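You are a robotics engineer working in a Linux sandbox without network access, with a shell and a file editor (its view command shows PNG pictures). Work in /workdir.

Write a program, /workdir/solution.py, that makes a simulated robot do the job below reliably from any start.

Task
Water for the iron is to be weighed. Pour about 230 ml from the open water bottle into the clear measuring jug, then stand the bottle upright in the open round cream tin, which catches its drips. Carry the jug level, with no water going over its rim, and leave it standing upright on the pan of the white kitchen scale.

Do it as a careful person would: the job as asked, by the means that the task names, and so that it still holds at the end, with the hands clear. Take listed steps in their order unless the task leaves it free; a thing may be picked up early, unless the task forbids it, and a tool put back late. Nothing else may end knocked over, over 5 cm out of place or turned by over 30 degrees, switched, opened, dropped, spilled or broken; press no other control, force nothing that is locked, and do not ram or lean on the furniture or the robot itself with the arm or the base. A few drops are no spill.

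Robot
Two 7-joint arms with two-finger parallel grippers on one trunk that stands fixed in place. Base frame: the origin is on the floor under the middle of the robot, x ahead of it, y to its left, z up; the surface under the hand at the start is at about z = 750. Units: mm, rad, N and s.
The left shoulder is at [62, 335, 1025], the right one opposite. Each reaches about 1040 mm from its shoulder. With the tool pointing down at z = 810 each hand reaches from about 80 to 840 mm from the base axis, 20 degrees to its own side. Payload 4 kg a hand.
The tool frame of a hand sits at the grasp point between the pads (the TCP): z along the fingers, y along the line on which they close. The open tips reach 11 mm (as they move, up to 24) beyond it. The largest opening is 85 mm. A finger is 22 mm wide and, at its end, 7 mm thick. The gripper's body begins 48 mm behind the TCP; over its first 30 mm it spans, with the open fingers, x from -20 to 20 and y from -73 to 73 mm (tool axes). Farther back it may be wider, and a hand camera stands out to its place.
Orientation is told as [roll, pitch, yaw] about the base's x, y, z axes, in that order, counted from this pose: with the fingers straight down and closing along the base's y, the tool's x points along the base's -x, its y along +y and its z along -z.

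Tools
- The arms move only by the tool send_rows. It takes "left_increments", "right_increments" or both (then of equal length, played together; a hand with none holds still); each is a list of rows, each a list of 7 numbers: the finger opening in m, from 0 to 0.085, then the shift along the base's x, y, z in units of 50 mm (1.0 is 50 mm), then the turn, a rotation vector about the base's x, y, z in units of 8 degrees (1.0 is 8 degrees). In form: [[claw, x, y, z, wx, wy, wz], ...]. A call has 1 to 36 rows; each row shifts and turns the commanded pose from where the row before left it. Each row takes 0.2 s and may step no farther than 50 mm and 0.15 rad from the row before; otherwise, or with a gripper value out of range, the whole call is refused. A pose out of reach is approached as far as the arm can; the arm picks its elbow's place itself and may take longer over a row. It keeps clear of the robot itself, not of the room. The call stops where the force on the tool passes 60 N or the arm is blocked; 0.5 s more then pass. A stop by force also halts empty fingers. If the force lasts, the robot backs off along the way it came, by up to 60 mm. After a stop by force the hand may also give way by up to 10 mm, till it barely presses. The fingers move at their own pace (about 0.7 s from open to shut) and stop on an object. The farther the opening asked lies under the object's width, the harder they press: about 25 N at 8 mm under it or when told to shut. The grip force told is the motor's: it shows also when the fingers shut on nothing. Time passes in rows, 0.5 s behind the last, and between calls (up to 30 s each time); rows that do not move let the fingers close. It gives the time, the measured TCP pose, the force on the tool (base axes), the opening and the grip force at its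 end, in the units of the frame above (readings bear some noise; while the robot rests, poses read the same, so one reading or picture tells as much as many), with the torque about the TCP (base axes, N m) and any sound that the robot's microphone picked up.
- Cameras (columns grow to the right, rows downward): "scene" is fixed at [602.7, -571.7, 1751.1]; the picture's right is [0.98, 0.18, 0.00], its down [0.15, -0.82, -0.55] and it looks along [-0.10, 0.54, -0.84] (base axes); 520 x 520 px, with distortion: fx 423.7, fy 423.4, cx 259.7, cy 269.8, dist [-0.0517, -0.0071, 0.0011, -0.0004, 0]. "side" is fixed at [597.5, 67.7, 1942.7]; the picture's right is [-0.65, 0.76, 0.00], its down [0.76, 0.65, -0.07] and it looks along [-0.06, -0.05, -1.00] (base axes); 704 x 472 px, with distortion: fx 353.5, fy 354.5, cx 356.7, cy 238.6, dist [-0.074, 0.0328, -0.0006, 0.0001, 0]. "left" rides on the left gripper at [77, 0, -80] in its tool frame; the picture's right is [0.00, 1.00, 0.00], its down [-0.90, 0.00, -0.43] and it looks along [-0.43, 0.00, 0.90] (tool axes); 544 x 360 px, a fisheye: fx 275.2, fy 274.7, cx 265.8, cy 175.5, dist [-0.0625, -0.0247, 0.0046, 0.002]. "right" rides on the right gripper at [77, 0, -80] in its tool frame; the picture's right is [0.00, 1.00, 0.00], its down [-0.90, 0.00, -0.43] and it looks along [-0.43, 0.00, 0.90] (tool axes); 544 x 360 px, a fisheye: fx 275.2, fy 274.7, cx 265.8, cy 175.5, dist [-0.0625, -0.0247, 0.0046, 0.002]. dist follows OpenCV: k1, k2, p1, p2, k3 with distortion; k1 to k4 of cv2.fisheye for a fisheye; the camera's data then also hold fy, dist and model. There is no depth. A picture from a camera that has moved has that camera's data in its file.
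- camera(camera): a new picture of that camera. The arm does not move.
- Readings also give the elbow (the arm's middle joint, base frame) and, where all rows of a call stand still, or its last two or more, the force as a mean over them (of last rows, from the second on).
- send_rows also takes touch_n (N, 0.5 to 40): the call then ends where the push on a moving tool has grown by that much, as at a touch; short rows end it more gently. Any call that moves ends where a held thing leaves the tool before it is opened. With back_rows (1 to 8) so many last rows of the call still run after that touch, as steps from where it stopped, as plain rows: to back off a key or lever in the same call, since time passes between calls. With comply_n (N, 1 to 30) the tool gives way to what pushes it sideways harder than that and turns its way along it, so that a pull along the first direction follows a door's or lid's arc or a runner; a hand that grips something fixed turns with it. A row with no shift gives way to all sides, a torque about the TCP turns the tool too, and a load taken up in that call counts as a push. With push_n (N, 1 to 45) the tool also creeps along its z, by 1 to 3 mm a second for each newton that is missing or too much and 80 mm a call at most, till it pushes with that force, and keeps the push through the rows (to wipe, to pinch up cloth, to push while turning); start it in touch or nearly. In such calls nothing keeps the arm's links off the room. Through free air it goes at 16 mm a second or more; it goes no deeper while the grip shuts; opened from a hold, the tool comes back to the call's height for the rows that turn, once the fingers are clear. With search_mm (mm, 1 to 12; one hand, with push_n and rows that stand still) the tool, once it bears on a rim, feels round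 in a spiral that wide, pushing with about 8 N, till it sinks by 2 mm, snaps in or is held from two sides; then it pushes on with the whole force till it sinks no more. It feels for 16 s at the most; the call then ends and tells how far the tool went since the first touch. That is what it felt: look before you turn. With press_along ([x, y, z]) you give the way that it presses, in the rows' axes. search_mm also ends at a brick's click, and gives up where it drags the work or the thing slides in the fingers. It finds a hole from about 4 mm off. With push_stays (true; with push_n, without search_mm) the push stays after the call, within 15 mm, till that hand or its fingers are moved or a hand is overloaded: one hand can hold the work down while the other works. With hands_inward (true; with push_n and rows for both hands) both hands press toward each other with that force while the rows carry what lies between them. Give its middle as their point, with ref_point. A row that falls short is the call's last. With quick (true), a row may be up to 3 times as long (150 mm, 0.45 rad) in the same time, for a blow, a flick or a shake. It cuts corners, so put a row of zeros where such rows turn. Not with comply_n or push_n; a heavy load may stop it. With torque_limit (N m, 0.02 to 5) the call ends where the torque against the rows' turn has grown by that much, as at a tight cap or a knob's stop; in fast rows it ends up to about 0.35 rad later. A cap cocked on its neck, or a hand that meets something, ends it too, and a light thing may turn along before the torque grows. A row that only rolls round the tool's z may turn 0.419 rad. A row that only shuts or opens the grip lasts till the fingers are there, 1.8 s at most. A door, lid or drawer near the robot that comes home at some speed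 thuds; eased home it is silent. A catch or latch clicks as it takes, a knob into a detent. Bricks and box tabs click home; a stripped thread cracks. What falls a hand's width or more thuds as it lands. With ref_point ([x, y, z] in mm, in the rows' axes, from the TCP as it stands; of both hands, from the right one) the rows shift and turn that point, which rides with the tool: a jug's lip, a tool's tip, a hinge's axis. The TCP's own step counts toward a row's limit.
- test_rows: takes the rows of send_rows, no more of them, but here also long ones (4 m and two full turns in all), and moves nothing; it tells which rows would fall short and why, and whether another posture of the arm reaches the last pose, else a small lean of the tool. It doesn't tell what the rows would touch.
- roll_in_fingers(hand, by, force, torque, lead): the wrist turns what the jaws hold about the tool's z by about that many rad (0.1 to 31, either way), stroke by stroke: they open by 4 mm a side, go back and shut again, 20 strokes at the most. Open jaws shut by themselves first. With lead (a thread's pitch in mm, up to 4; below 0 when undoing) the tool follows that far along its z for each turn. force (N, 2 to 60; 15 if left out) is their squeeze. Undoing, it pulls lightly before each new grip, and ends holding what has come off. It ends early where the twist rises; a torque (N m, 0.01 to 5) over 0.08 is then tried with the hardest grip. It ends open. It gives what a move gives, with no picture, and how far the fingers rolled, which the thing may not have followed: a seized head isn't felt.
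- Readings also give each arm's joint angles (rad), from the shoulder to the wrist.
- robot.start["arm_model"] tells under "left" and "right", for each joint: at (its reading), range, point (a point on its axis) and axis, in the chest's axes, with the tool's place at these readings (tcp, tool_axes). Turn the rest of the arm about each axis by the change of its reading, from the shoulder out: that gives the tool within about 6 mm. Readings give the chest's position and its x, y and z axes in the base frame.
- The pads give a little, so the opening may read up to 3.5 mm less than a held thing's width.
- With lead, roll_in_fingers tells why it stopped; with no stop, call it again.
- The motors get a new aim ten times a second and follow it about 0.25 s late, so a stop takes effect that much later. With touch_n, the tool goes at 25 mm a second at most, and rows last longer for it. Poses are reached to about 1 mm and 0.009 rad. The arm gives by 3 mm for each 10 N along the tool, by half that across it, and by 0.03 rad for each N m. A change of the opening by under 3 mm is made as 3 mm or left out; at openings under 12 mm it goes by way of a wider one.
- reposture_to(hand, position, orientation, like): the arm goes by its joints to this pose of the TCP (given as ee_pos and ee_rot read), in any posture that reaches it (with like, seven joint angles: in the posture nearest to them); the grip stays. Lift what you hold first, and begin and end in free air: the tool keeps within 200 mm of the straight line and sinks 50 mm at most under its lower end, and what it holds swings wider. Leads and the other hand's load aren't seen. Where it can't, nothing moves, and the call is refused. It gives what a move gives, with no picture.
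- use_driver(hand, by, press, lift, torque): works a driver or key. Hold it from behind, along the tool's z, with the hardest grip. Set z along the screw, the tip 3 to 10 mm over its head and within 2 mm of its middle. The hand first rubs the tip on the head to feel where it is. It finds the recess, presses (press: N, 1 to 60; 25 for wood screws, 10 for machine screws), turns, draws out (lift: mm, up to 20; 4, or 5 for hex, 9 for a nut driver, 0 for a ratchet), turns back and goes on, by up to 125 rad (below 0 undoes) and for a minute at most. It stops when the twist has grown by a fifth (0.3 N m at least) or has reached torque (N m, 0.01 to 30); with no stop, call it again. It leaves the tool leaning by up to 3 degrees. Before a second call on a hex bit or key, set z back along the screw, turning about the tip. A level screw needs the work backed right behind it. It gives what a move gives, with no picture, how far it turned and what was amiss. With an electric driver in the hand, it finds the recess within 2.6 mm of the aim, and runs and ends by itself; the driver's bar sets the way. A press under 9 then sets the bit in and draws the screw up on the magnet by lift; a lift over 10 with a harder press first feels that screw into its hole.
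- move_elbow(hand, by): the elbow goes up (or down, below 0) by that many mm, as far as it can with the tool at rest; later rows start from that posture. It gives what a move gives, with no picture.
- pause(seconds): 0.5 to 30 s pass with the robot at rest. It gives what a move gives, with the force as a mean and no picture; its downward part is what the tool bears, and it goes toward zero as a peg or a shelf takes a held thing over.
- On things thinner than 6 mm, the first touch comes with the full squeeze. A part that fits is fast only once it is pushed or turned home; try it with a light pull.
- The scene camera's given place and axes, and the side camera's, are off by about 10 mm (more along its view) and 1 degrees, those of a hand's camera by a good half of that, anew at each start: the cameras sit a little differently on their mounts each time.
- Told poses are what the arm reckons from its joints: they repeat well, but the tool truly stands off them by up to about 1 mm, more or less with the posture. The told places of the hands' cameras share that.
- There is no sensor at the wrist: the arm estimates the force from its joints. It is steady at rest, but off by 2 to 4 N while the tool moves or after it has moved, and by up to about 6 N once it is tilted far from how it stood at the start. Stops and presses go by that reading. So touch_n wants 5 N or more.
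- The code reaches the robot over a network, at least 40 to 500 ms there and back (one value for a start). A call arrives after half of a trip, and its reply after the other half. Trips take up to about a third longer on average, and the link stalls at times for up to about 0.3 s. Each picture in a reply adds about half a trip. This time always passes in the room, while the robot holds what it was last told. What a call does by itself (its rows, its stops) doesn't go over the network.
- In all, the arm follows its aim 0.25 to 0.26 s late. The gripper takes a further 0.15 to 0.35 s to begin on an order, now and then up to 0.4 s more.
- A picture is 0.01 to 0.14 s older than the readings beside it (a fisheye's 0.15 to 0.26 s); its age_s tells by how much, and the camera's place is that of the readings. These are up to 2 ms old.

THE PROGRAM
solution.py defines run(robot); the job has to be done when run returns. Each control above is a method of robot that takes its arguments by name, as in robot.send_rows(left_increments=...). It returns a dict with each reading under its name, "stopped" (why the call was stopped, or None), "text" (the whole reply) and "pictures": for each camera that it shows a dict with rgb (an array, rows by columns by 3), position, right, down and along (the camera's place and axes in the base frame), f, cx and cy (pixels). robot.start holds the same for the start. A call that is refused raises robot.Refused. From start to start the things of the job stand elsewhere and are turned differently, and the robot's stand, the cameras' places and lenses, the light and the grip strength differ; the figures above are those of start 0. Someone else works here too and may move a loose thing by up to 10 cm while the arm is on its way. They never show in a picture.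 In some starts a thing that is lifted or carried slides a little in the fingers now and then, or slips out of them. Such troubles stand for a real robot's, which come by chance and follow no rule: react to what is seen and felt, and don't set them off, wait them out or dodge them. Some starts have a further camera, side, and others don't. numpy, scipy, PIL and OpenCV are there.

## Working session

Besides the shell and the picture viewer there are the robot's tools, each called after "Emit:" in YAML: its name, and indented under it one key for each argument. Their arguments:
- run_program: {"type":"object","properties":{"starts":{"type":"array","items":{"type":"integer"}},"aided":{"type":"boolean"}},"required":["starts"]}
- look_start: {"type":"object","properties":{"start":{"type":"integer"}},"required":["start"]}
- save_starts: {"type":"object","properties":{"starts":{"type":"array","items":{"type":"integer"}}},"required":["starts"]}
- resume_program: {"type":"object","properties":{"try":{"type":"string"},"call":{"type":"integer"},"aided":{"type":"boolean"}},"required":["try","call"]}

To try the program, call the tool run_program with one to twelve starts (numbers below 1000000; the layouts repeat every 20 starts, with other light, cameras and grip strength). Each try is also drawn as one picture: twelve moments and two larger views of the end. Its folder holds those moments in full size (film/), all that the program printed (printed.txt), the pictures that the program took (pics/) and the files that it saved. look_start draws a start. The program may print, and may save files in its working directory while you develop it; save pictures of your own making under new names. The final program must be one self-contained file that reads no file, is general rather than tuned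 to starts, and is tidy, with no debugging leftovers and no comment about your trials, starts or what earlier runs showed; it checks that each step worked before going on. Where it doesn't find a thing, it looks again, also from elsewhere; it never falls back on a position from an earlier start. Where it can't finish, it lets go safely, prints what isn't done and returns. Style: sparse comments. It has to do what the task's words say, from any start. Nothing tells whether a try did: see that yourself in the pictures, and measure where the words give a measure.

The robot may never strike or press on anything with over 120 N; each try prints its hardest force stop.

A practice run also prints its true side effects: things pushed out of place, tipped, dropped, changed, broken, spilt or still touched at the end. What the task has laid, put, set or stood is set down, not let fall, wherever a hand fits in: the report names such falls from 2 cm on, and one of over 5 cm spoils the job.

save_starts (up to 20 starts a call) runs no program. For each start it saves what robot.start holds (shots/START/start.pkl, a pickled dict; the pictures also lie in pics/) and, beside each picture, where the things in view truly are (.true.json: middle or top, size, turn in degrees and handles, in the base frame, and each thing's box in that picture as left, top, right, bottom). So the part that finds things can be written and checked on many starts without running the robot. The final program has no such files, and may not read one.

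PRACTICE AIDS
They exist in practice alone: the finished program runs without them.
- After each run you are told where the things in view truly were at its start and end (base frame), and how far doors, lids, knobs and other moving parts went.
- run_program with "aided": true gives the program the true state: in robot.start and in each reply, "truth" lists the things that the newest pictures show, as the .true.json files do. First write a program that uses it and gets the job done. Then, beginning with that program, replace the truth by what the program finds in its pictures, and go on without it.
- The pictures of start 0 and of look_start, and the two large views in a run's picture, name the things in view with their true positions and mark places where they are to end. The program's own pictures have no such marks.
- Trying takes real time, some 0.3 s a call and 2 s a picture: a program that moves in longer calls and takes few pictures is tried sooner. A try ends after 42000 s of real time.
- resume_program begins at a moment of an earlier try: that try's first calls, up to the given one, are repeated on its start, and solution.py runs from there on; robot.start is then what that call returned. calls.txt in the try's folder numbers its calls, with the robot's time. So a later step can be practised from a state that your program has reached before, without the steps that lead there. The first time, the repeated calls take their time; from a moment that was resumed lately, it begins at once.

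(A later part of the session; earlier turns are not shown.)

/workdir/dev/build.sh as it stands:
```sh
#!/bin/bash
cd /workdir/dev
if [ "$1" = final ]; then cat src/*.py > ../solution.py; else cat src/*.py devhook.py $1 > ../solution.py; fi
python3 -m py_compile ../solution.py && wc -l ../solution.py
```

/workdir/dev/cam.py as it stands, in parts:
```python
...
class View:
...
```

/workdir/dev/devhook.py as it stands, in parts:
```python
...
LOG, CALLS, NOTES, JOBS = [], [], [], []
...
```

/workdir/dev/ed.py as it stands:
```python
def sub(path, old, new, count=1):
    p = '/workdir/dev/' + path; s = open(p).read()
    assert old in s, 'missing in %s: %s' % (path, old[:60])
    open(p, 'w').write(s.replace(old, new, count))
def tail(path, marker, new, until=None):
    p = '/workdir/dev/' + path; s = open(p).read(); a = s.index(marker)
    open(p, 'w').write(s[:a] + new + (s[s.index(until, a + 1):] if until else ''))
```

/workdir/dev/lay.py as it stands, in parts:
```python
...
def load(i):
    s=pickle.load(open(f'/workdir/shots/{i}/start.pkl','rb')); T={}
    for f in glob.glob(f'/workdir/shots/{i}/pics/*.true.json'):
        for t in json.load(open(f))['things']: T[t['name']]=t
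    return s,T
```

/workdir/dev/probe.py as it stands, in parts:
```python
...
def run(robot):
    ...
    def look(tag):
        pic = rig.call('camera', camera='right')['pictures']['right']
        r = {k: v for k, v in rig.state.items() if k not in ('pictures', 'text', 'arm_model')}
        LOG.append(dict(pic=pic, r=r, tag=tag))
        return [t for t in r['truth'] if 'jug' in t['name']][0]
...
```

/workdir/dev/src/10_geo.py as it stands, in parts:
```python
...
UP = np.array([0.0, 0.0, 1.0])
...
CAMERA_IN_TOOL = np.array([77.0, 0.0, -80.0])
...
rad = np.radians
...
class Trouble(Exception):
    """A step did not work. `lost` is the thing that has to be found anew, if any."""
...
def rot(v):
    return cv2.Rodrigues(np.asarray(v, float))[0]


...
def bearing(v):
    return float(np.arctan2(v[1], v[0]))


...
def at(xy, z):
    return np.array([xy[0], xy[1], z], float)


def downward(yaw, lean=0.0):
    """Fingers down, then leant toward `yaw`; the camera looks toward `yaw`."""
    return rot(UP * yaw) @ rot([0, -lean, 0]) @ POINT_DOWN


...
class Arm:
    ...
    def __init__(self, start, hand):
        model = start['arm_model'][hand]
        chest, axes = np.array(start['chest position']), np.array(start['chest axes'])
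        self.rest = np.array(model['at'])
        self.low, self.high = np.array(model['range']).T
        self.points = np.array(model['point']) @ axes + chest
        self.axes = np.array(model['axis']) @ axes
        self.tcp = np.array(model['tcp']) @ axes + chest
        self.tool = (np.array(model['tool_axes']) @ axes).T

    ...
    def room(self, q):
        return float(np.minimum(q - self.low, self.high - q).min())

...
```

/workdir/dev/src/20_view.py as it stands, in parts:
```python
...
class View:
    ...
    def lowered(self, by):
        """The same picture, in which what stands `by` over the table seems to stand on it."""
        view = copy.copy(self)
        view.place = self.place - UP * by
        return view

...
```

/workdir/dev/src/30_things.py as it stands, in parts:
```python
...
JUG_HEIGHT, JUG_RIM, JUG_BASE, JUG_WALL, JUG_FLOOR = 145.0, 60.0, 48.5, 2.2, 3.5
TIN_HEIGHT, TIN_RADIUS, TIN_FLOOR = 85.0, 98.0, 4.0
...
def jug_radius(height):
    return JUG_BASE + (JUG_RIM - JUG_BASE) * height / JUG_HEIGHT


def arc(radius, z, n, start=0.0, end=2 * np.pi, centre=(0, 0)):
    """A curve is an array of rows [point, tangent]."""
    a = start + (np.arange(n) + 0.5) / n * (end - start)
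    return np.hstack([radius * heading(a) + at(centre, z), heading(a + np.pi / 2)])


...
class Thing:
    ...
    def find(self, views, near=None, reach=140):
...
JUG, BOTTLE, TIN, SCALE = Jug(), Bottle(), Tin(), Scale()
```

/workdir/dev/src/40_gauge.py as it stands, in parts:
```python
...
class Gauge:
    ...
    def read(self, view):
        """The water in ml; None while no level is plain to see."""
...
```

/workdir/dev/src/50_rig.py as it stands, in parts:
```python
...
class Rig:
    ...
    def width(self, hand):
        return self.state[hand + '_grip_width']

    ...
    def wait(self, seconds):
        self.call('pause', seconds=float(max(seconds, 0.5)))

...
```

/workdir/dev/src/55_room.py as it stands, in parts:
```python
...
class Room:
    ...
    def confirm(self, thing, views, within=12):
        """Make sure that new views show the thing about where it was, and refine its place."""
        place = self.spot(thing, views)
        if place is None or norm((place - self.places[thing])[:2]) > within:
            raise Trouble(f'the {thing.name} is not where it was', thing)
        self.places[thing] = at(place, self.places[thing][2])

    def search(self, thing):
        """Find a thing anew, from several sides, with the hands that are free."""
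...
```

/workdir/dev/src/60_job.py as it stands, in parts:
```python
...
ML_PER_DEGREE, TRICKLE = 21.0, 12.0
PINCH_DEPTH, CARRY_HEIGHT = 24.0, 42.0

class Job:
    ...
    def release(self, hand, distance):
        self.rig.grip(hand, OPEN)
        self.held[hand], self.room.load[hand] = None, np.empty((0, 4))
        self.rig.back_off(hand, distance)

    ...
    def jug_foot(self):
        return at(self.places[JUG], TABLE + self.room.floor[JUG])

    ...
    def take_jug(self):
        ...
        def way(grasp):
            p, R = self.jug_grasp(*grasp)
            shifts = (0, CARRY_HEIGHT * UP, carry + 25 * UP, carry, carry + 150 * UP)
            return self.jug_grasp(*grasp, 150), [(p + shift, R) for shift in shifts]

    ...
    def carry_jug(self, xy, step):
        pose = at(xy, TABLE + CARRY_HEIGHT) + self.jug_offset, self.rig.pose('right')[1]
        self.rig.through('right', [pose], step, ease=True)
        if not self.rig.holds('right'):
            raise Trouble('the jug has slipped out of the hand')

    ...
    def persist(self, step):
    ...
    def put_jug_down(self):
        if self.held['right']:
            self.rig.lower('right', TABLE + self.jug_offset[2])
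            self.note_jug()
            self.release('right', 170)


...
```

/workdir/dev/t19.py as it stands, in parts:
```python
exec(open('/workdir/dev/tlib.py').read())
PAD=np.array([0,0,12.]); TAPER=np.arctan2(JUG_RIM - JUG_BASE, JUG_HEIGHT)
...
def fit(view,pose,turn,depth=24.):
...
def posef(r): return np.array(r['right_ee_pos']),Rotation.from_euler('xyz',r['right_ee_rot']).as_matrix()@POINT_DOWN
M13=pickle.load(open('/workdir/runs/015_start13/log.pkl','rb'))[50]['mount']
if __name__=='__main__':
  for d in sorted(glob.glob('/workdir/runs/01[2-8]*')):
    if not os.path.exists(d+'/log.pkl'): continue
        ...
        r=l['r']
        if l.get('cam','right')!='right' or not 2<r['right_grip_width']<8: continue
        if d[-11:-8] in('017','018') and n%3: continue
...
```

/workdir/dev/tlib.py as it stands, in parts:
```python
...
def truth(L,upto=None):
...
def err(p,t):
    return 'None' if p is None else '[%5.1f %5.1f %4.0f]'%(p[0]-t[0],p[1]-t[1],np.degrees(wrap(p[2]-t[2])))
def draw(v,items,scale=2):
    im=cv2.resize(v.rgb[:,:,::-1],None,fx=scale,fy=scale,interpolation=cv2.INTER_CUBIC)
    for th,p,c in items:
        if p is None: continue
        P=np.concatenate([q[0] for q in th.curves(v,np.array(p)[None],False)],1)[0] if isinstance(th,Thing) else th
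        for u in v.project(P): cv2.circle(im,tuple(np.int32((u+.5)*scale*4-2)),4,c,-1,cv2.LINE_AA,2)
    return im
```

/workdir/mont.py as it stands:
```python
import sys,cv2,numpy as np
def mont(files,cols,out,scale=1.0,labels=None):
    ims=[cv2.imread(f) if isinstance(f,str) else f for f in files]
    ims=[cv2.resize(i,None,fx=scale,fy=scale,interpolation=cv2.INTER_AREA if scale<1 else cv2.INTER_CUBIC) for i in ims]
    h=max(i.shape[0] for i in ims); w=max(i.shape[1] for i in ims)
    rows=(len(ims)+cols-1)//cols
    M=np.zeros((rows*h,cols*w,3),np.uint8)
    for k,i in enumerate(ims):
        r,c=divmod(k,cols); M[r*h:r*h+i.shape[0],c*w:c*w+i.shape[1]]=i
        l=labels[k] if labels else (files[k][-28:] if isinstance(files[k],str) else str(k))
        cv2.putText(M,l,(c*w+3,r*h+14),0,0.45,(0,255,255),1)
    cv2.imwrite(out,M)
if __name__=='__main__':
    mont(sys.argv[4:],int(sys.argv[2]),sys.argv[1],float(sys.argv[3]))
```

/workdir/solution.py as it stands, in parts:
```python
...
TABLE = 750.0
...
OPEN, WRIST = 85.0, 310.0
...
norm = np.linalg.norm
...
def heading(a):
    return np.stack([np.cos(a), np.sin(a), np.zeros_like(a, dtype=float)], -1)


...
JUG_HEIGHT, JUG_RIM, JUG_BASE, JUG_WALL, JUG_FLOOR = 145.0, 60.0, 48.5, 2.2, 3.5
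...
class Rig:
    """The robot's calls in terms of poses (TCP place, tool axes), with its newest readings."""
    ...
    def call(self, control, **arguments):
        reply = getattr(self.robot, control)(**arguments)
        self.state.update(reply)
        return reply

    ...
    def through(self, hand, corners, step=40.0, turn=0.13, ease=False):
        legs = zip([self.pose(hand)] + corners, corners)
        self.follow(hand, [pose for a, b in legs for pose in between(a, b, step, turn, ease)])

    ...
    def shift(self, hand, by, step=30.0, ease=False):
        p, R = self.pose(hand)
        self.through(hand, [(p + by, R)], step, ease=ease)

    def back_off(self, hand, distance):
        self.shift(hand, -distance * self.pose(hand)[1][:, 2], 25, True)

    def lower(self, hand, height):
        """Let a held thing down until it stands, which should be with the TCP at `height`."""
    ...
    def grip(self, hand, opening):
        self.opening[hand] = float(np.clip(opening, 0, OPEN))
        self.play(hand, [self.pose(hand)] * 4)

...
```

View /workdir/v/a.png

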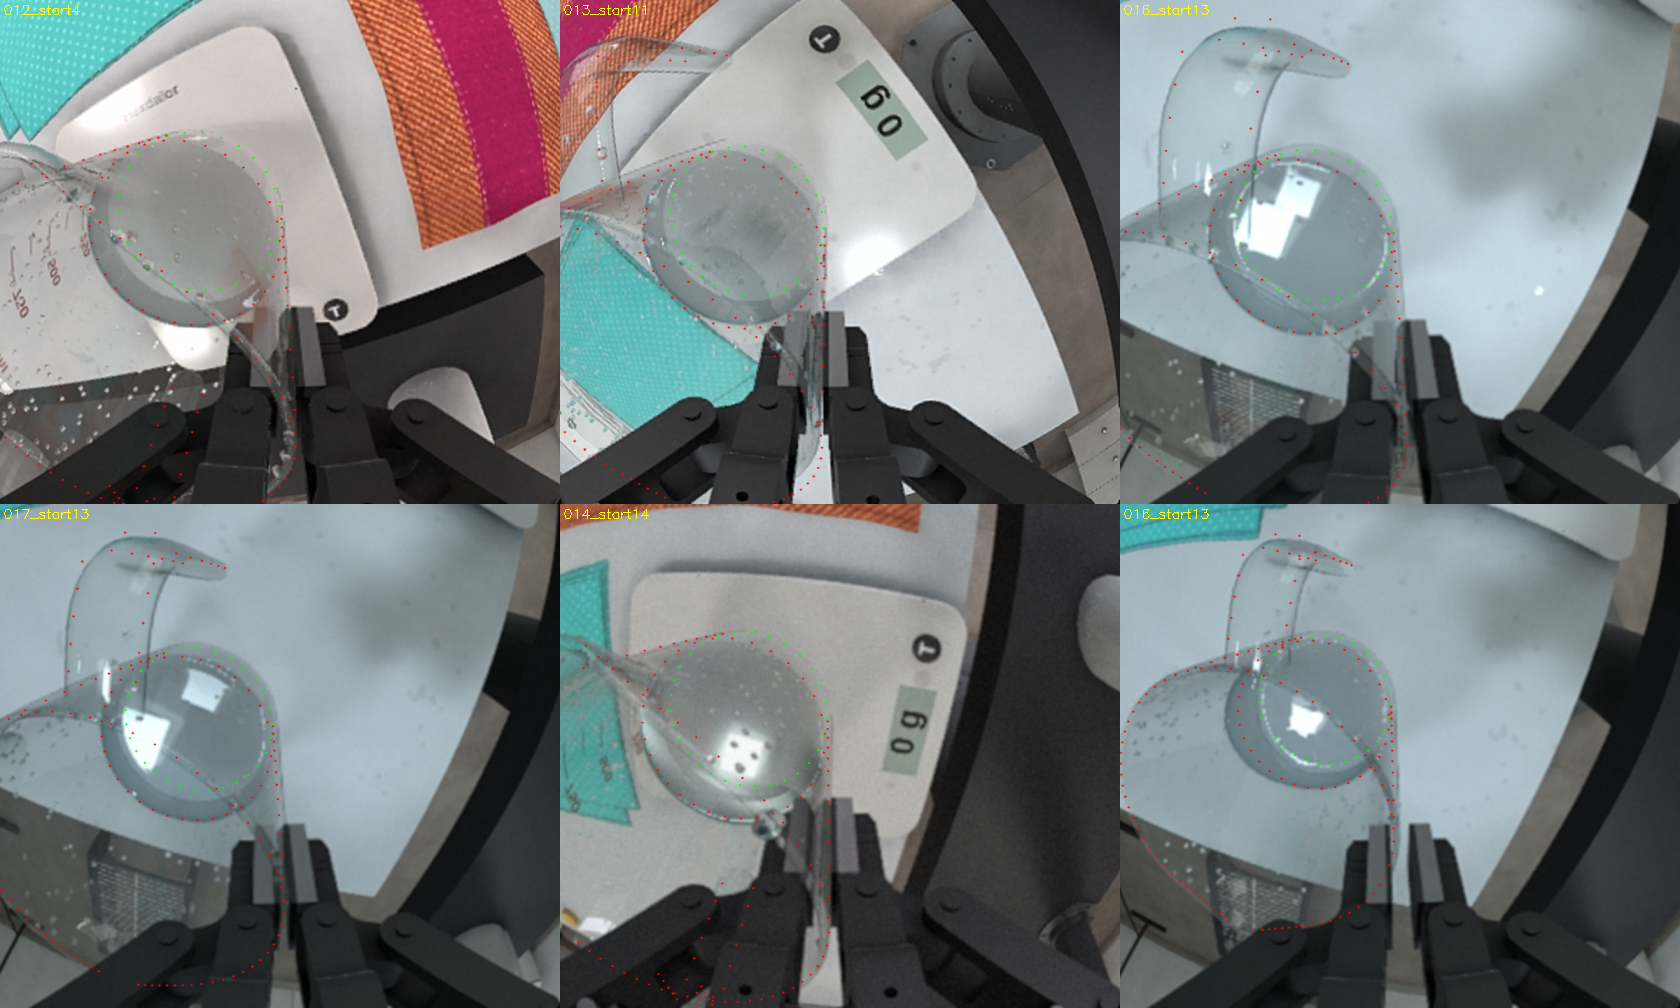

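```bash
cd /workdir/dev; cat > t21.py <<'E'
src=open('t19.py').read().split("if __name__")[0]; exec(src)
D=[]
for d in sorted(glob.glob('/workdir/runs/01[2-8]*')):
    if not os.path.exists(d+'/log.pkl'): continue
    for n,l in enumerate(pickle.load(open(d+'/log.pkl','rb'))):
        r=l['r']
        if l.get('cam','right')!='right' or not 2<r['right_grip_width']<8: continue
        if d[-11:-8] in('017','018') and n%3: continue
        t=[t for t in r['truth'] if 'jug' in t['name']]
        if not t: continue
        t=t[0]; pose=posef(r); v=View(l['pic'],l.get('mount',M13))
        turn=rad(90)*np.sign((np.array(t['centre'])-pose[0])@pose[1][:,1])
        D.append((d[14:].replace('start','')+':%d'%n,v,pose,turn,(27 if t['tilt']>9 else pose[0][2]-t['centre'][2]-48.5),-t['tilt']))
def run_all(tag):
    E=[];S=[]
    for name,v,pose,turn,s,t in D:
        x,sc=fit(v,pose,turn); E.append([x[0]-s,np.degrees(x[1])-t]); S.append(sc)
    E=np.array(E); bad=[(D[i][0],E[i].round().tolist()) for i in range(len(E)) if abs(E[i,0])>5 or abs(E[i,1])>4]
    print(tag,'mean',E.mean(0),'sd',E.std(0),'score %.2f %.2f'%(min(S),np.median(S)),bad)
for nr,span,nw,nb,rb,zb in [(40,2.,30,30,46.5,3),(40,1.2,30,30,46.5,3),(40,1.2,30,30,47.5,2),(30,1.5,30,20,47,3),(50,1.5,30,30,46,3.5)]:
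    def model(turn, depth):
        R = rot([0,TAPER,0]) @ downward(turn); h=JUG_HEIGHT-depth
        p = np.array([jug_radius(h)-1,0,h]); level = JUG_FLOOR + 230 / 7.3
        a=bearing(p+R@CAMERA_IN_TOOL)
        c=np.vstack([arc(JUG_RIM-1,JUG_HEIGHT,nr,a-span,a+span), arc(jug_radius(level)-JUG_WALL,level,nw),arc(rb,zb,nb)])
        return (c[:,:3]-p)@R, c[:,3:]@R
    run_all((nr,span,nw,nb,rb,zb))
E
python3 t21.py
```

```text
(40, 2.0, 30, 30, 46.5, 3) mean [-0.5 -1.1] sd [3.  2.3] score 0.32 0.47 [('012_0:38', [4.0, -4.0]), ('012_2:38', [7.0, 2.0]), ('012_4:38', [7.0, -5.0]), ('013_9:41', [-6.0, -3.0]), ('014_15:36', [7.0, -3.0]), ('015_13:54', [0.0, 6.0]), ('015_13:55', [-5.0, -5.0])]
(40, 1.2, 30, 30, 46.5, 3) mean [ 2.4 -0.5] sd [8.2 2.9] score 0.33 0.52 [('012_2:38', [6.0, 2.0]), ('012_4:38', [28.0, -2.0]), ('012_7:44', [-7.0, -2.0]), ('013_11:40', [7.0, 0.0]), ('013_9:41', [-7.0, -3.0]), ('014_15:36', [6.0, -3.0]), ('014_17:42', [7.0, 1.0]), ('014_19:36', [5.0, -0.0]), ('015_13:54', [5.0, 5.0]), ('015_13:55', [15.0, 8.0]), ('015_13:62', [29.0, -9.0]), ('016_13:1', [14.0, 4.0]), ('016_13:2', [-9.0, 1.0]), ('018_13:3', [14.0, 5.0])]
(40, 1.2, 30, 30, 47.5, 2) mean [ 1.2 -0.1] sd [7.2 2.4] score 0.33 0.51 [('012_2:38', [6.0, 1.0]), ('012_7:44', [-6.0, -2.0]), ('013_11:40', [7.0, 0.0]), ('013_9:41', [-7.0, -3.0]), ('014_15:36', [5.0, -5.0]), ('014_17:42', [7.0, 1.0]), ('015_13:54', [5.0, 5.0]), ('015_13:55', [8.0, 6.0]), ('016_13:1', [35.0, -3.0]), ('016_13:2', [-8.0, 1.0]), ('018_13:3', [14.0, 5.0])]
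(30, 1.5, 30, 20, 47, 3) mean [ 1.  -0.5] sd [5.7 2.2] score 0.35 0.51 [('012_2:38', [6.0, 1.0]), ('012_5:48', [2.0, -5.0]), ('013_9:41', [-5.0, -3.0]), ('014_15:36', [8.0, -3.0]), ('014_18:36', [5.0, -2.0]), ('015_13:54', [-0.0, 6.0]), ('015_13:55', [-5.0, -4.0]), ('016_13:0', [14.0, 4.0]), ('016_13:1', [27.0, -1.0]), ('016_13:2', [-7.0, 1.0])]
(50, 1.5, 30, 30, 46, 3.5) mean [ 1.4 -0.5] sd [6.4 3. ] score 0.32 0.49 [('012_0:38', [4.0, -5.0]), ('012_2:38', [6.0, 2.0]), ('012_7:44', [-7.0, -2.0]), ('013_9:41', [-7.0, -3.0]), ('014_15:36', [9.0, -2.0]), ('014_19:36', [6.0, -0.0]), ('015_13:54', [5.0, 5.0]), ('015_13:55', [11.0, 9.0]), ('015_13:62', [30.0, -9.0]), ('018_13:3', [14.0, 5.0])]
```

```bash
cd /workdir/dev; python3 - <<'E'
exec(open('ed.py').read())
f='src/60_job.py'
sub(f,"PINCH_DEPTH, CARRY_HEIGHT = 24.0, 42.0","PINCH_DEPTH = 32.0\nCARRY_HEIGHT = 66.0  # a jug that slides down in the pinch still clears the scale")
sub(f,"shifts = (0, CARRY_HEIGHT * UP, carry + 25 * UP, carry, carry + 150 * UP)","shifts = (0, CARRY_HEIGHT * UP, at(carry, CARRY_HEIGHT), carry, carry + 150 * UP)")
import pickle,numpy as np
S=pickle.load(open('/workdir/runs/015_start13/start.pkl','rb')); L=pickle.load(open('/workdir/runs/015_start13/log.pkl','rb'))
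def lit(x):
    if isinstance(x,dict): return {k:lit(v) for k,v in x.items()}
    return np.asarray(x).tolist()
mounts={l['cam']:l['mount'] for l in L if l['mount'] is not None}
open('probe.py','w').write('''
START=%r
MOUNTS=%r
PLACES=%r
def run(robot):
    robot.start.update({k:v for k,v in START.items() if k not in robot.start or k=='arm_model'})
    job=Job(robot); rig,room=job.rig,job.room
    rig.mounts={k:np.array(v) for k,v in MOUNTS.items()}
    for t in (JUG,BOTTLE,TIN,SCALE): job.places[t]=np.array(PLACES[t.name])
    room.floor[BOTTLE]=TIN_FLOOR; JUG.water=230.
    job.release('right',170)
    home=job.places[JUG].copy()
    _cj=Job.carry_jug
    def cj(self,xy,step):
        try: _cj(self,xy,step)
        finally:
            rig.look('right'); t=[t for t in rig.state['truth'] if 'jug' in t['name']][0]
            print('(%%.0f %%d w%%.1f F%%.0f)'%%(rig.pose('right')[0][2]-t['centre'][2]-72.5+PINCH_DEPTH,t['tilt'],rig.width('right'),rig.state['right_force'][2]),end=' ')
    Job.carry_jug=cj
    def back():
        if not job.held['right']: job.take_jug(); job.carry_jug(job.jug_foot(),8)
        job.carry_jug(home,20); job.put_jug_down(); room.confirm(JUG,[rig.look('right')])
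    try:
        for i in range(5):
            job.persist(job.weigh); print('on')
            job.persist(back); print('back')
    except Trouble as e: print('gave up',e)
    pickle.dump(LOG, open('log.pkl', 'wb')); open('moves.txt', 'w').write('\\n'.join(CALLS) + '\\n'); open('notes.txt', 'w').write('\\n'.join(NOTES) + '\\n')
'''%({k:lit(S[k]) for k in ('arm_model','chest position','chest axes')},lit(mounts),lit(L[53]['places'])))
E
./build.sh probe.py
```

```text
1389 ../solution.py
```

Emit:
resume_program:
  try: "015_start13"
  call: 150
  aided: true

```text
start 13: the program ran to its end; ended at 560 s after 220 calls; force stops 0; side effects: none; picture: runs/019_start13/film.png
truly, at the start (base frame, mm): water bottle middle [586.0, 62.0, 856.0], turned -13.0 degrees; measuring jug middle [450.0, 98.0, 822.0], turned -75.0 degrees; button tin top [940.0, 118.0, 754.0], turned -85.0 degrees; kitchen scale pan top [378.0, -170.0, 768.0], turned -90.0 degrees; kitchen scale middle [360.0, -170.0, 759.0], turned -90.0 degrees; kitchen scale tare button middle [274.0, -225.0, 769.0], slid to -0.0 (shut 0.0, open 2.0)
truly, at the end (base frame, mm): water bottle middle [929.0, 121.0, 860.0], turned 91.0 degrees; measuring jug middle [436.0, 100.0, 822.0], turned -89.0 degrees; button tin top [940.0, 118.0, 754.0], turned -85.0 degrees; kitchen scale pan top [378.0, -170.0, 768.0], turned -90.0 degrees; lid middle [670.0, 200.0, 756.0], turned -90.0 degrees; dotted square middle [615.0, -134.0, 751.0], its own corners [[493.0, -30.0, 750.0], [516.0, -265.0, 751.0], [752.0, -233.0, 751.0], [701.0, -8.0, 750.0]], 100% lying open; dotted square middle [615.0, -137.0, 753.0], its own corners [[494.0, -35.0, 752.0], [513.0, -263.0, 754.0],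 [750.0, -238.0, 753.0], [703.0, -14.0, 752.0]], 100% lying open; top dotted square middle [616.0, -143.0, 755.0], its own corners [[478.0, -56.0, 754.0], [510.0, -257.0, 755.0], [750.0, -232.0, 755.0], [729.0, -25.0, 753.0]], 100% lying open; dotted square middle [615.0, -138.0, 752.0], its own corners [[494.0, -34.0, 751.0], [517.0, -269.0, 752.0], [753.0, -238.0, 752.0], [698.0, -11.0, 751.0]], 100% lying open; dotted square middle [617.0, -145.0, 754.0], its own corners [[480.0, -57.0, 753.0], [510.0, -261.0, 754.0], [751.0, -237.0, 754.0], [728.0, -26.0, 752.0]], 100% lying open; dotted square middle [617.0, -147.0, 753.0], its own corners [[479.0, -55.0, 751.0], [510.0, -267.0, 753.0], [752.0, -241.0, 753.0], [728.0, -25.0, 751.0]], 100% lying open; dotted square middle [616.0, -148.0, 752.0], its own corners [[479.0, -57.0, 751.0], [508.0, -271.0, 752.0], [748.0, -240.0, 751.0], [727.0, -26.0, 751.0]], 100% lying open; dotted square middle [616.0, -147.0, 750.0], its own corners [[481.0, -54.0, 750.0], [506.0, -269.0, 750.0], [751.0, -242.0, 750.0], [726.0, -24.0, 750.0]], 100% lying open; kitchen scale middle [360.0, -170.0, 759.0], turned -90.0 degrees
truly, parts that move: kitchen scale tare button slides from 0 (shut) to 2 (open) mm: -0 at the start, -0 to -0 on the way, -0 at the end; iron filler flap turns from 0 (shut) to 100 (open) degrees: -0 at the start, -0 to -0 on the way, -0 at the end; iron steam knob turns from 0 (shut) to 90 (open) degrees: 0 at the start, 0 to 0 on the way, 0 at the end; iron spray button slides from 0 (shut) to 5 (open) mm: -0 at the start, -0 to -0 on the way, -0 at the end
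(0 0 w3.1 F-5) (3 1 w3.1 F-4) on
(0 0 w4.1 F-5) (-0 0 w4.1 F-5) back
(1 0 w3.7 F-5) (0 0 w3.7 F-4) on
(-1 0 w3.1 F-4) (-1 0 w3.1 F-3) back
(0 0 w4.1 F-6) (0 0 w4.1 F-4) on
(1 0 w3.1 F-4) (2 0 w3.1 F-4) back
(0 0 w3.1 F-5) (0 0 w3.1 F-4) on
(0 0 w4.1 F-6) (0 0 w4.1 F-4) back
(0 0 w3.1 F-6) (0 0 w3.1 F-5) trouble: the jug is not where it was
trouble: the jug is not on the pan
(0 0 w4.1 F-5) (0 0 w4.1 F-4) on
(0 0 w4.1 F-5) (1 0 w4.1 F-4) back
```

```bash
cd /workdir/dev; grep -n -B14 -A16 "TROUBLE the jug is not where" ../runs/019_start13/moves.txt | sed 's/q\[[^]]*\] el\[[^]]*\]//' | cut -c1-130; cat > t22.py <<'E'
exec(open('/workdir/dev/tlib.py').read())
import re
L=pickle.load(open('/workdir/runs/019_start13/log.pkl','rb'))
n0=int(re.search(r'pic (\d+) TROUBLE',open('/workdir/runs/019_start13/notes.txt').read())[1]); JUG.water=230
ims=[];lab=[]
for n in range(n0-1,n0+3):
    l=L[n]; t=truth([l]).get('jug'); v=View(l['pic'],l['mount']).lowered(l['floor']['jug']); p=JUG.find([v],l['places']['jug'])
    print(n,l['floor']['jug'],err(l['places']['jug'],t),err(p,t),[ (t['centre'],t['tilt']) for t in l['r']['truth'] if 'jug' in t['name']])
    ims.append(draw(v,[(JUG,p,(0,0,255))],1)); lab.append(str(n))
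mont(ims,2,'/workdir/v/a.png',1.0,lab)
E
python3 t22.py
```

```text
130-475.5 go<take_jug right p[369, 98, 1012]  F[-0.6, 0.3, -0.7] w85.3/0.0  
131-      # pic 49 spot jug n1 [-2.9 -1.1] q0.80
132-477.6 take_jug<weigh right p[372, 97, 933]  F[-0.3, 0.5, 0.6] w85.3/0.1  
133-      # pic 50 spot jug n1 [3.7 2.6] q0.63
134-479.7 take_jug<weigh right p[382, 101, 862]  F[0.7, 0.1, 0.5] w85.3/0.0  
135-481.9 grip<take_jug right p[381, 101, 863]  F[0.8, -0.6, 1.1] w3.1/37.8  
136-485.3 carry_jug<cj right p[382, 101, 929]  F[1.0, -0.8, -6.1] w3.1/38.3  
137-490.8 carry_jug<cj right p[323, -186, 930]  F[0.2, 1.9, -4.9] w3.1/37.7  
138-      # pic 53 spot scale n1 [0.1 1.8] q1.30
139-495.1 lower<weigh right p[323, -185, 881]  F[0.1, -0.3, -2.7] w3.1/37.5 stopped in row 16 (right hand): the force on the tool 
140-496.1 lower<weigh right p[324, -186, 881]  F[-0.7, 1.1, 2.8] w3.1/37.5  
141-498.9 grip<release right p[324, -186, 881]  F[0.2, 0.4, 1.0] w85.3/0.2  
142-501.7 shift<back_off right p[310, -190, 1049]  F[-0.2, 1.1, -1.1] w85.3/0.1  
143-      # pic 54 spot jug n1 [-17.6  -5.1] q0.94
144:      # pic 54 TROUBLE the jug is not where it was
145-503.4 go<watch right p[405, -274, 1116]  F[-1.3, 0.7, -0.8] w85.3/0.1  
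146-505.7 go<watch right p[471, -224, 1115]  F[-0.6, -0.1, 0.1] w85.3/0.1  
147-      # pic 56 spot jug n2 [-16.1  -4.2] q0.73
148-      # pic 57 spot jug n1 [-2.1  0. ] q0.84
149-      # pic 57 spot scale n1 [ 0.4 -1.6] q1.40
150-      # pic 57 TROUBLE the jug is not on the pan
151-507.6 go<watch right p[452, -224, 1115]  F[-0.6, -0.3, 0.0] w85.3/0.0  
152-      # pic 58 spot scale n1 [-1.2 -0.3] q1.43
153-510.0 go<take_jug right p[425, -157, 1031]  F[-0.2, -1.2, 0.1] w85.3/0.1  
154-      # pic 59 spot jug n1 [-1.7  0.6] q0.78
155-512.1 take_jug<weigh right p[418, -159, 951]  F[-0.2, 0.2, 0.5] w85.3/0.0  
156-      # pic 60 spot jug n1 [-0.3  0.7] q0.71
157-514.1 take_jug<weigh right p[412, -159, 881]  F[0.0, 0.4, 1.2] w85.3/0.1  
158-516.5 grip<take_jug right p[412, -159, 881]  F[-0.1, -0.4, 1.1] w4.1/38.9  
159-519.1 carry_jug<cj right p[413, -159, 930]  F[-0.9, -0.9, -5.2] w4.1/38.0  
160-520.2 carry_jug<cj right p[431, -156, 929]  F[-1.1, -0.3, -3.7] w4.1/39.0  
53 0.0 [ 59.1 285.0   11] None [([378.0, -185.0, 889.0], 0)]
54 18.0 [ 17.1   2.8   11] [ -0.8  -2.3   23] [([362.0, -190.0, 840.0], 0)]
55 18.0 [ 17.1   2.8   11] [  1.5  -1.6    0] [([362.0, -190.0, 840.0], 0)]
56 18.0 [ 17.1   2.8   11] [ -1.8  -0.3    1] [([362.0, -190.0, 840.0], 0)]
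```

View /workdir/v/a.png

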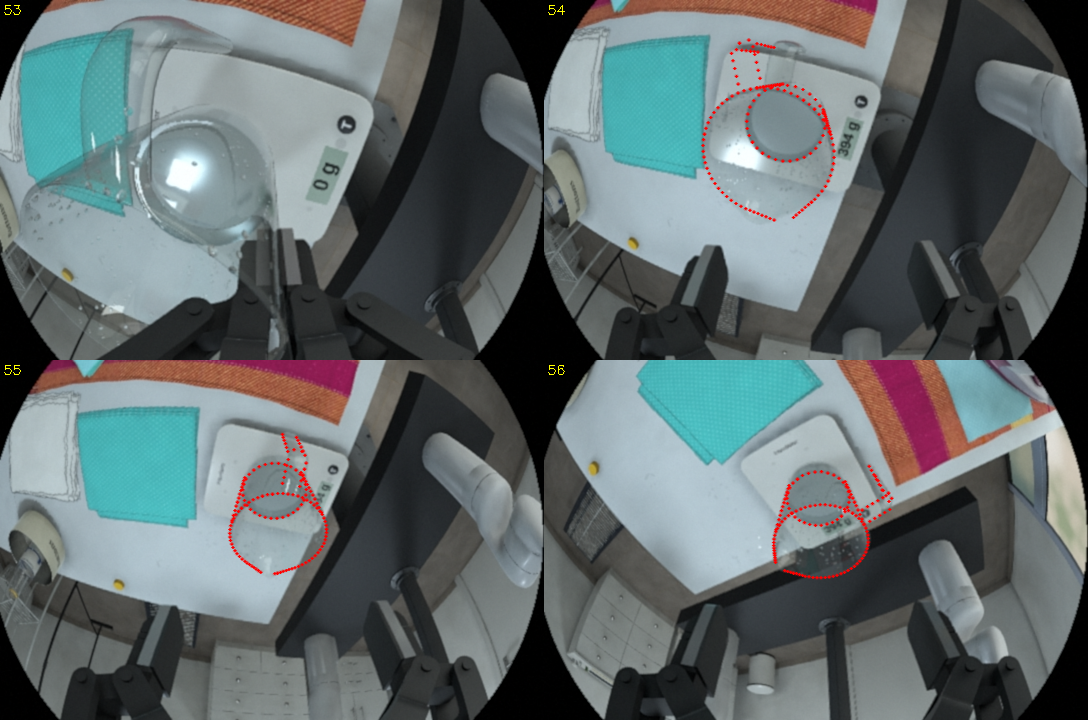

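```bash
cd /workdir/dev; cp probe.py probe_job.py; cat > probe.py <<'E'

def run(robot):
    rig = Rig.__new__(Rig); rig.robot = robot; rig.state = dict(robot.start); rig.opening = {'left': OPEN, 'right': 0.}; rig.mounts = {}
    def look():
        rig.call('camera', camera='right')
        t = [t for t in rig.state['truth'] if 'jug' in t['name']][0]; y = rad(t['yaw'])
        return at(np.array(t['centre']) - 16.5 * heading(y), y)
    def grasp(place, angle, depth, back=0.):
        angle += place[2]
        taper = np.arctan2(JUG_RIM - JUG_BASE, JUG_HEIGHT)
        R = rot(np.cross(UP, heading(angle)) * taper) @ downward(angle - rad(90))
        height = JUG_HEIGHT - depth
        return at(place, TABLE) + height * UP + (jug_radius(height) - 1) * heading(angle) - back * R[:, 2], R
    rig.grip('right', OPEN); place = look()
    for depth in (32, 24):
        for a in (-77, -79, -75, -77, -80, -78, -90, -97, -101, -77, -79, -75):
            rig.through('right', [grasp(place, rad(a), depth)], 8, 0.06)
            rig.grip('right', 0); w0 = rig.width('right'); z0 = rig.pose('right')[0][2]
            rig.shift('right', 14 * UP, 8, True); rig.lower('right', z0); held = look()
            rig.grip('right', OPEN); place = look()
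            print('%.1f:%.0f/%.0f' % (w0, norm((place - held)[:2]), np.degrees(place[2] - held[2])), end=' ')
        print(depth)
    rig.back_off('right', 100)
E
cat src/*.py probe.py > ../solution.py; python3 -m py_compile ../solution.py
```

```text
(no output)
```

Emit:
resume_program:
  try: "015_start13"
  call: 150
  aided: true

```text
start 13: the program ran to its end; ended at 503 s after 196 calls; force stops 0; side effects: none; picture: runs/020_start13/film.png
truly, at the start (base frame, mm): water bottle middle [586.0, 62.0, 856.0], turned -13.0 degrees; measuring jug middle [450.0, 98.0, 822.0], turned -75.0 degrees; button tin top [940.0, 118.0, 754.0], turned -85.0 degrees; kitchen scale pan top [378.0, -170.0, 768.0], turned -90.0 degrees; kitchen scale middle [360.0, -170.0, 759.0], turned -90.0 degrees; kitchen scale tare button middle [274.0, -225.0, 769.0], slid to -0.0 (shut 0.0, open 2.0)
truly, at the end (base frame, mm): water bottle middle [929.0, 121.0, 860.0], turned 91.0 degrees; measuring jug middle [407.0, 116.0, 822.0], turned -53.0 degrees; button tin top [940.0, 118.0, 754.0], turned -85.0 degrees; kitchen scale pan top [378.0, -170.0, 768.0], turned -90.0 degrees; kitchen scale middle [360.0, -170.0, 759.0], turned -90.0 degrees; kitchen scale tare button middle [274.0, -225.0, 769.0], slid to -0.0 (shut 0.0, open 2.0); lid middle [670.0, 200.0, 756.0], turned -90.0 degrees; dotted square middle [615.0, -134.0, 751.0], its own corners [[493.0, -30.0, 750.0], [516.0, -265.0, 751.0], [752.0, -233.0, 751.0], [701.0, -8.0, 750.0]], 100% lying open; dotted square middle [615.0, -137.0, 753.0], its own corners [[494.0, -35.0, 752.0], [513.0, -263.0, 754.0], [750.0, -238.0, 753.0], [703.0, -14.0, 752.0]], 100% lying open; top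 dotted square middle [616.0, -143.0, 755.0], its own corners [[478.0, -56.0, 754.0], [510.0, -257.0, 755.0], [750.0, -232.0, 755.0], [729.0, -25.0, 753.0]], 100% lying open; dotted square middle [615.0, -138.0, 752.0], its own corners [[494.0, -34.0, 751.0], [517.0, -269.0, 752.0], [753.0, -238.0, 752.0], [698.0, -11.0, 751.0]], 100% lying open; dotted square middle [617.0, -145.0, 754.0], its own corners [[480.0, -57.0, 753.0], [510.0, -261.0, 754.0], [751.0, -237.0, 754.0], [728.0, -26.0, 752.0]], 100% lying open; dotted square middle [617.0, -147.0, 753.0], its own corners [[479.0, -55.0, 751.0], [510.0, -267.0, 753.0], [752.0, -241.0, 753.0], [728.0, -25.0, 751.0]], 100% lying open; dotted square middle [616.0, -148.0, 752.0], its own corners [[479.0, -57.0, 751.0], [508.0, -271.0, 752.0], [748.0, -240.0, 751.0], [727.0, -26.0, 751.0]], 100% lying open; dotted square middle [616.0, -147.0, 750.0], its own corners [[481.0, -54.0, 750.0], [506.0, -269.0, 750.0], [751.0, -242.0, 750.0], [726.0, -24.0, 750.0]], 100% lying open
truly, parts that move: kitchen scale tare button slides from 0 (shut) to 2 (open) mm: -0 at the start, -0 to -0 on the way, -0 at the end
3.1:1/0 4.1:1/0 4.1:0/0 3.1:1/0 4.1:1/0 3.1:1/0 5.1:0/0 4.1:1/0 3.7:0/-1 3.1:1/0 3.7:2/0 4.1:0/0 32
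3.1:1/0 3.7:1/0 3.7:0/0 3.1:1/1 3.7:1/0 3.7:1/0 5.1:1/1 4.1:1/0 3.1:0/0 3.7:0/0 3.7:0/0 4.1:0/0 24
```

```bash
cd /workdir/dev; python3 - <<'E'
s=open('probe_job.py').read()
a=s.index("    _cj=Job.carry_jug"); b=s.index("    def back():")
s=s[:a]+'''    _cj=Job.carry_jug; DROPS=[]
    def cj(self,xy,step):
        if step==20 and DROPS:
            d=DROPS.pop(); u=at(self.jug_foot()-xy,0); xy=xy+d*u/norm(u)
            _cj(self,xy,step); rig.grip('right',14); rig.wait(1); rig.opening['right']=0.
            rig.look('right'); t=[t for t in rig.state['truth'] if 'jug' in t['name']][0]; print('dropped',d,np.round(xy),t['centre'],t['tilt'],t['yaw'])
            raise Trouble('slipped')
        _cj(self,xy,step)
    Job.carry_jug=cj
'''+s[b:]
s=s.replace("for i in range(5):","for d in (190,0,60,125,95):\n            DROPS.append(d)")
open('probe.py','w').write(s)
E
./build.sh probe.py
```

```text
1392 ../solution.py
```

Emit:
resume_program:
  try: "015_start13"
  call: 150
  aided: true

```text
start 13: the program ran to its end; ended at 485 s after 178 calls; force stops 0; side effects: spilled 6 ml, which were soaked up; jug is still touched; picture: runs/021_start13/film.png
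truly, at the start (base frame, mm): water bottle middle [586.0, 62.0, 856.0], turned -13.0 degrees; measuring jug middle [450.0, 98.0, 822.0], turned -75.0 degrees; button tin top [940.0, 118.0, 754.0], turned -85.0 degrees; kitchen scale pan top [378.0, -170.0, 768.0], turned -90.0 degrees; kitchen scale middle [360.0, -170.0, 759.0], turned -90.0 degrees; kitchen scale tare button middle [274.0, -225.0, 769.0], slid to -0.0 (shut 0.0, open 2.0)
truly, at the end (base frame, mm): water bottle middle [929.0, 121.0, 860.0], turned 91.0 degrees; measuring jug middle [427.0, 21.0, 877.0], turned -32.0 degrees; button tin top [940.0, 118.0, 754.0], turned -85.0 degrees; kitchen scale pan top [378.0, -171.0, 768.0], turned -90.0 degrees; kitchen scale middle [360.0, -171.0, 759.0], turned -90.0 degrees; kitchen scale tare button middle [274.0, -225.0, 769.0], slid to -0.0 (shut 0.0, open 2.0); dotted square middle [615.0, -137.0, 753.0], its own corners [[494.0, -35.0, 752.0], [513.0, -263.0, 754.0], [750.0, -238.0, 753.0], [703.0, -14.0, 752.0]], 100% lying open; dotted square middle [615.0, -134.0, 751.0], its own corners [[493.0, -30.0, 750.0], [516.0, -265.0, 751.0], [752.0, -233.0, 751.0], [701.0, -8.0, 750.0]], 100% lying open; top dotted square middle [616.0, -143.0, 755.0], its own corners [[478.0, -56.0, 754.0], [510.0, -257.0, 755.0], [750.0, -232.0, 755.0], [729.0, -25.0, 753.0]], 100% lying open; dotted square middle [615.0, -138.0, 752.0], its own corners [[494.0, -34.0, 751.0], [517.0, -269.0, 752.0], [753.0, -238.0, 752.0], [698.0, -11.0, 751.0]], 100% lying open; dotted square middle [617.0, -145.0, 754.0], its own corners [[481.0, -57.0, 754.0], [510.0, -261.0, 754.0], [751.0, -237.0, 754.0], [728.0, -26.0, 752.0]], 100% lying open; dotted square middle [617.0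, -147.0, 753.0], its own corners [[480.0, -55.0, 751.0], [510.0, -267.0, 753.0], [752.0, -241.0, 753.0], [728.0, -25.0, 751.0]], 100% lying open; dotted square middle [616.0, -148.0, 752.0], its own corners [[480.0, -57.0, 751.0], [508.0, -271.0, 752.0], [748.0, -240.0, 751.0], [727.0, -26.0, 751.0]], 100% lying open; dotted square middle [616.0, -147.0, 750.0], its own corners [[482.0, -54.0, 750.0], [506.0, -269.0, 750.0], [751.0, -242.0, 750.0], [726.0, -24.0, 750.0]], 100% lying open; lid middle [670.0, 200.0, 756.0], turned -90.0 degrees
truly, parts that move: kitchen scale tare button slides from 0 (shut) to 2 (open) mm: -0 at the start, -0 to -0 on the way, -0 at the end; iron filler flap turns from 0 (shut) to 100 (open) degrees: -0 at the start, -0 to -0 on the way, -0 at the end; iron steam knob turns from 0 (shut) to 90 (open) degrees: 0 at the start, 0 to 0 on the way, 0 at the end; iron spray button slides from 0 (shut) to 5 (open) mm: -0 at the start, -0 to -0 on the way, -0 at the end
dropped 190 [413.  18. 768.] [453.0, -10.0, 822.0] 0 -60.0
trouble: slipped
on
trouble: the right hand stopped short (stopped in row 15 (right hand): the held thing left the tool; the commanded pose is now the measured one)
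back
dropped 0 [ 378. -171.  768.] [395.0, -181.0, 840.0] 0 -33.0
trouble: slipped
on
back
dropped 60 [ 389. -112.  768.] [404.0, -118.0, 840.0] 0 -26.0
trouble: slipped
on
trouble: the right hand stopped short (out of reach)
trouble: the right hand stopped short (out of reach)
trouble: the right hand stopped short (out of reach)
trouble: the right hand stopped short (out of reach)
trouble: the right hand stopped short (out of reach)
trouble: the right hand stopped short (out of reach)
trouble: the right hand stopped short (out of reach)
trouble: the right hand stopped short (out of reach)
trouble: the right hand stopped short (out of reach)
trouble: the right hand stopped short (out of reach)
gave up the right hand stopped short (out of reach)
```

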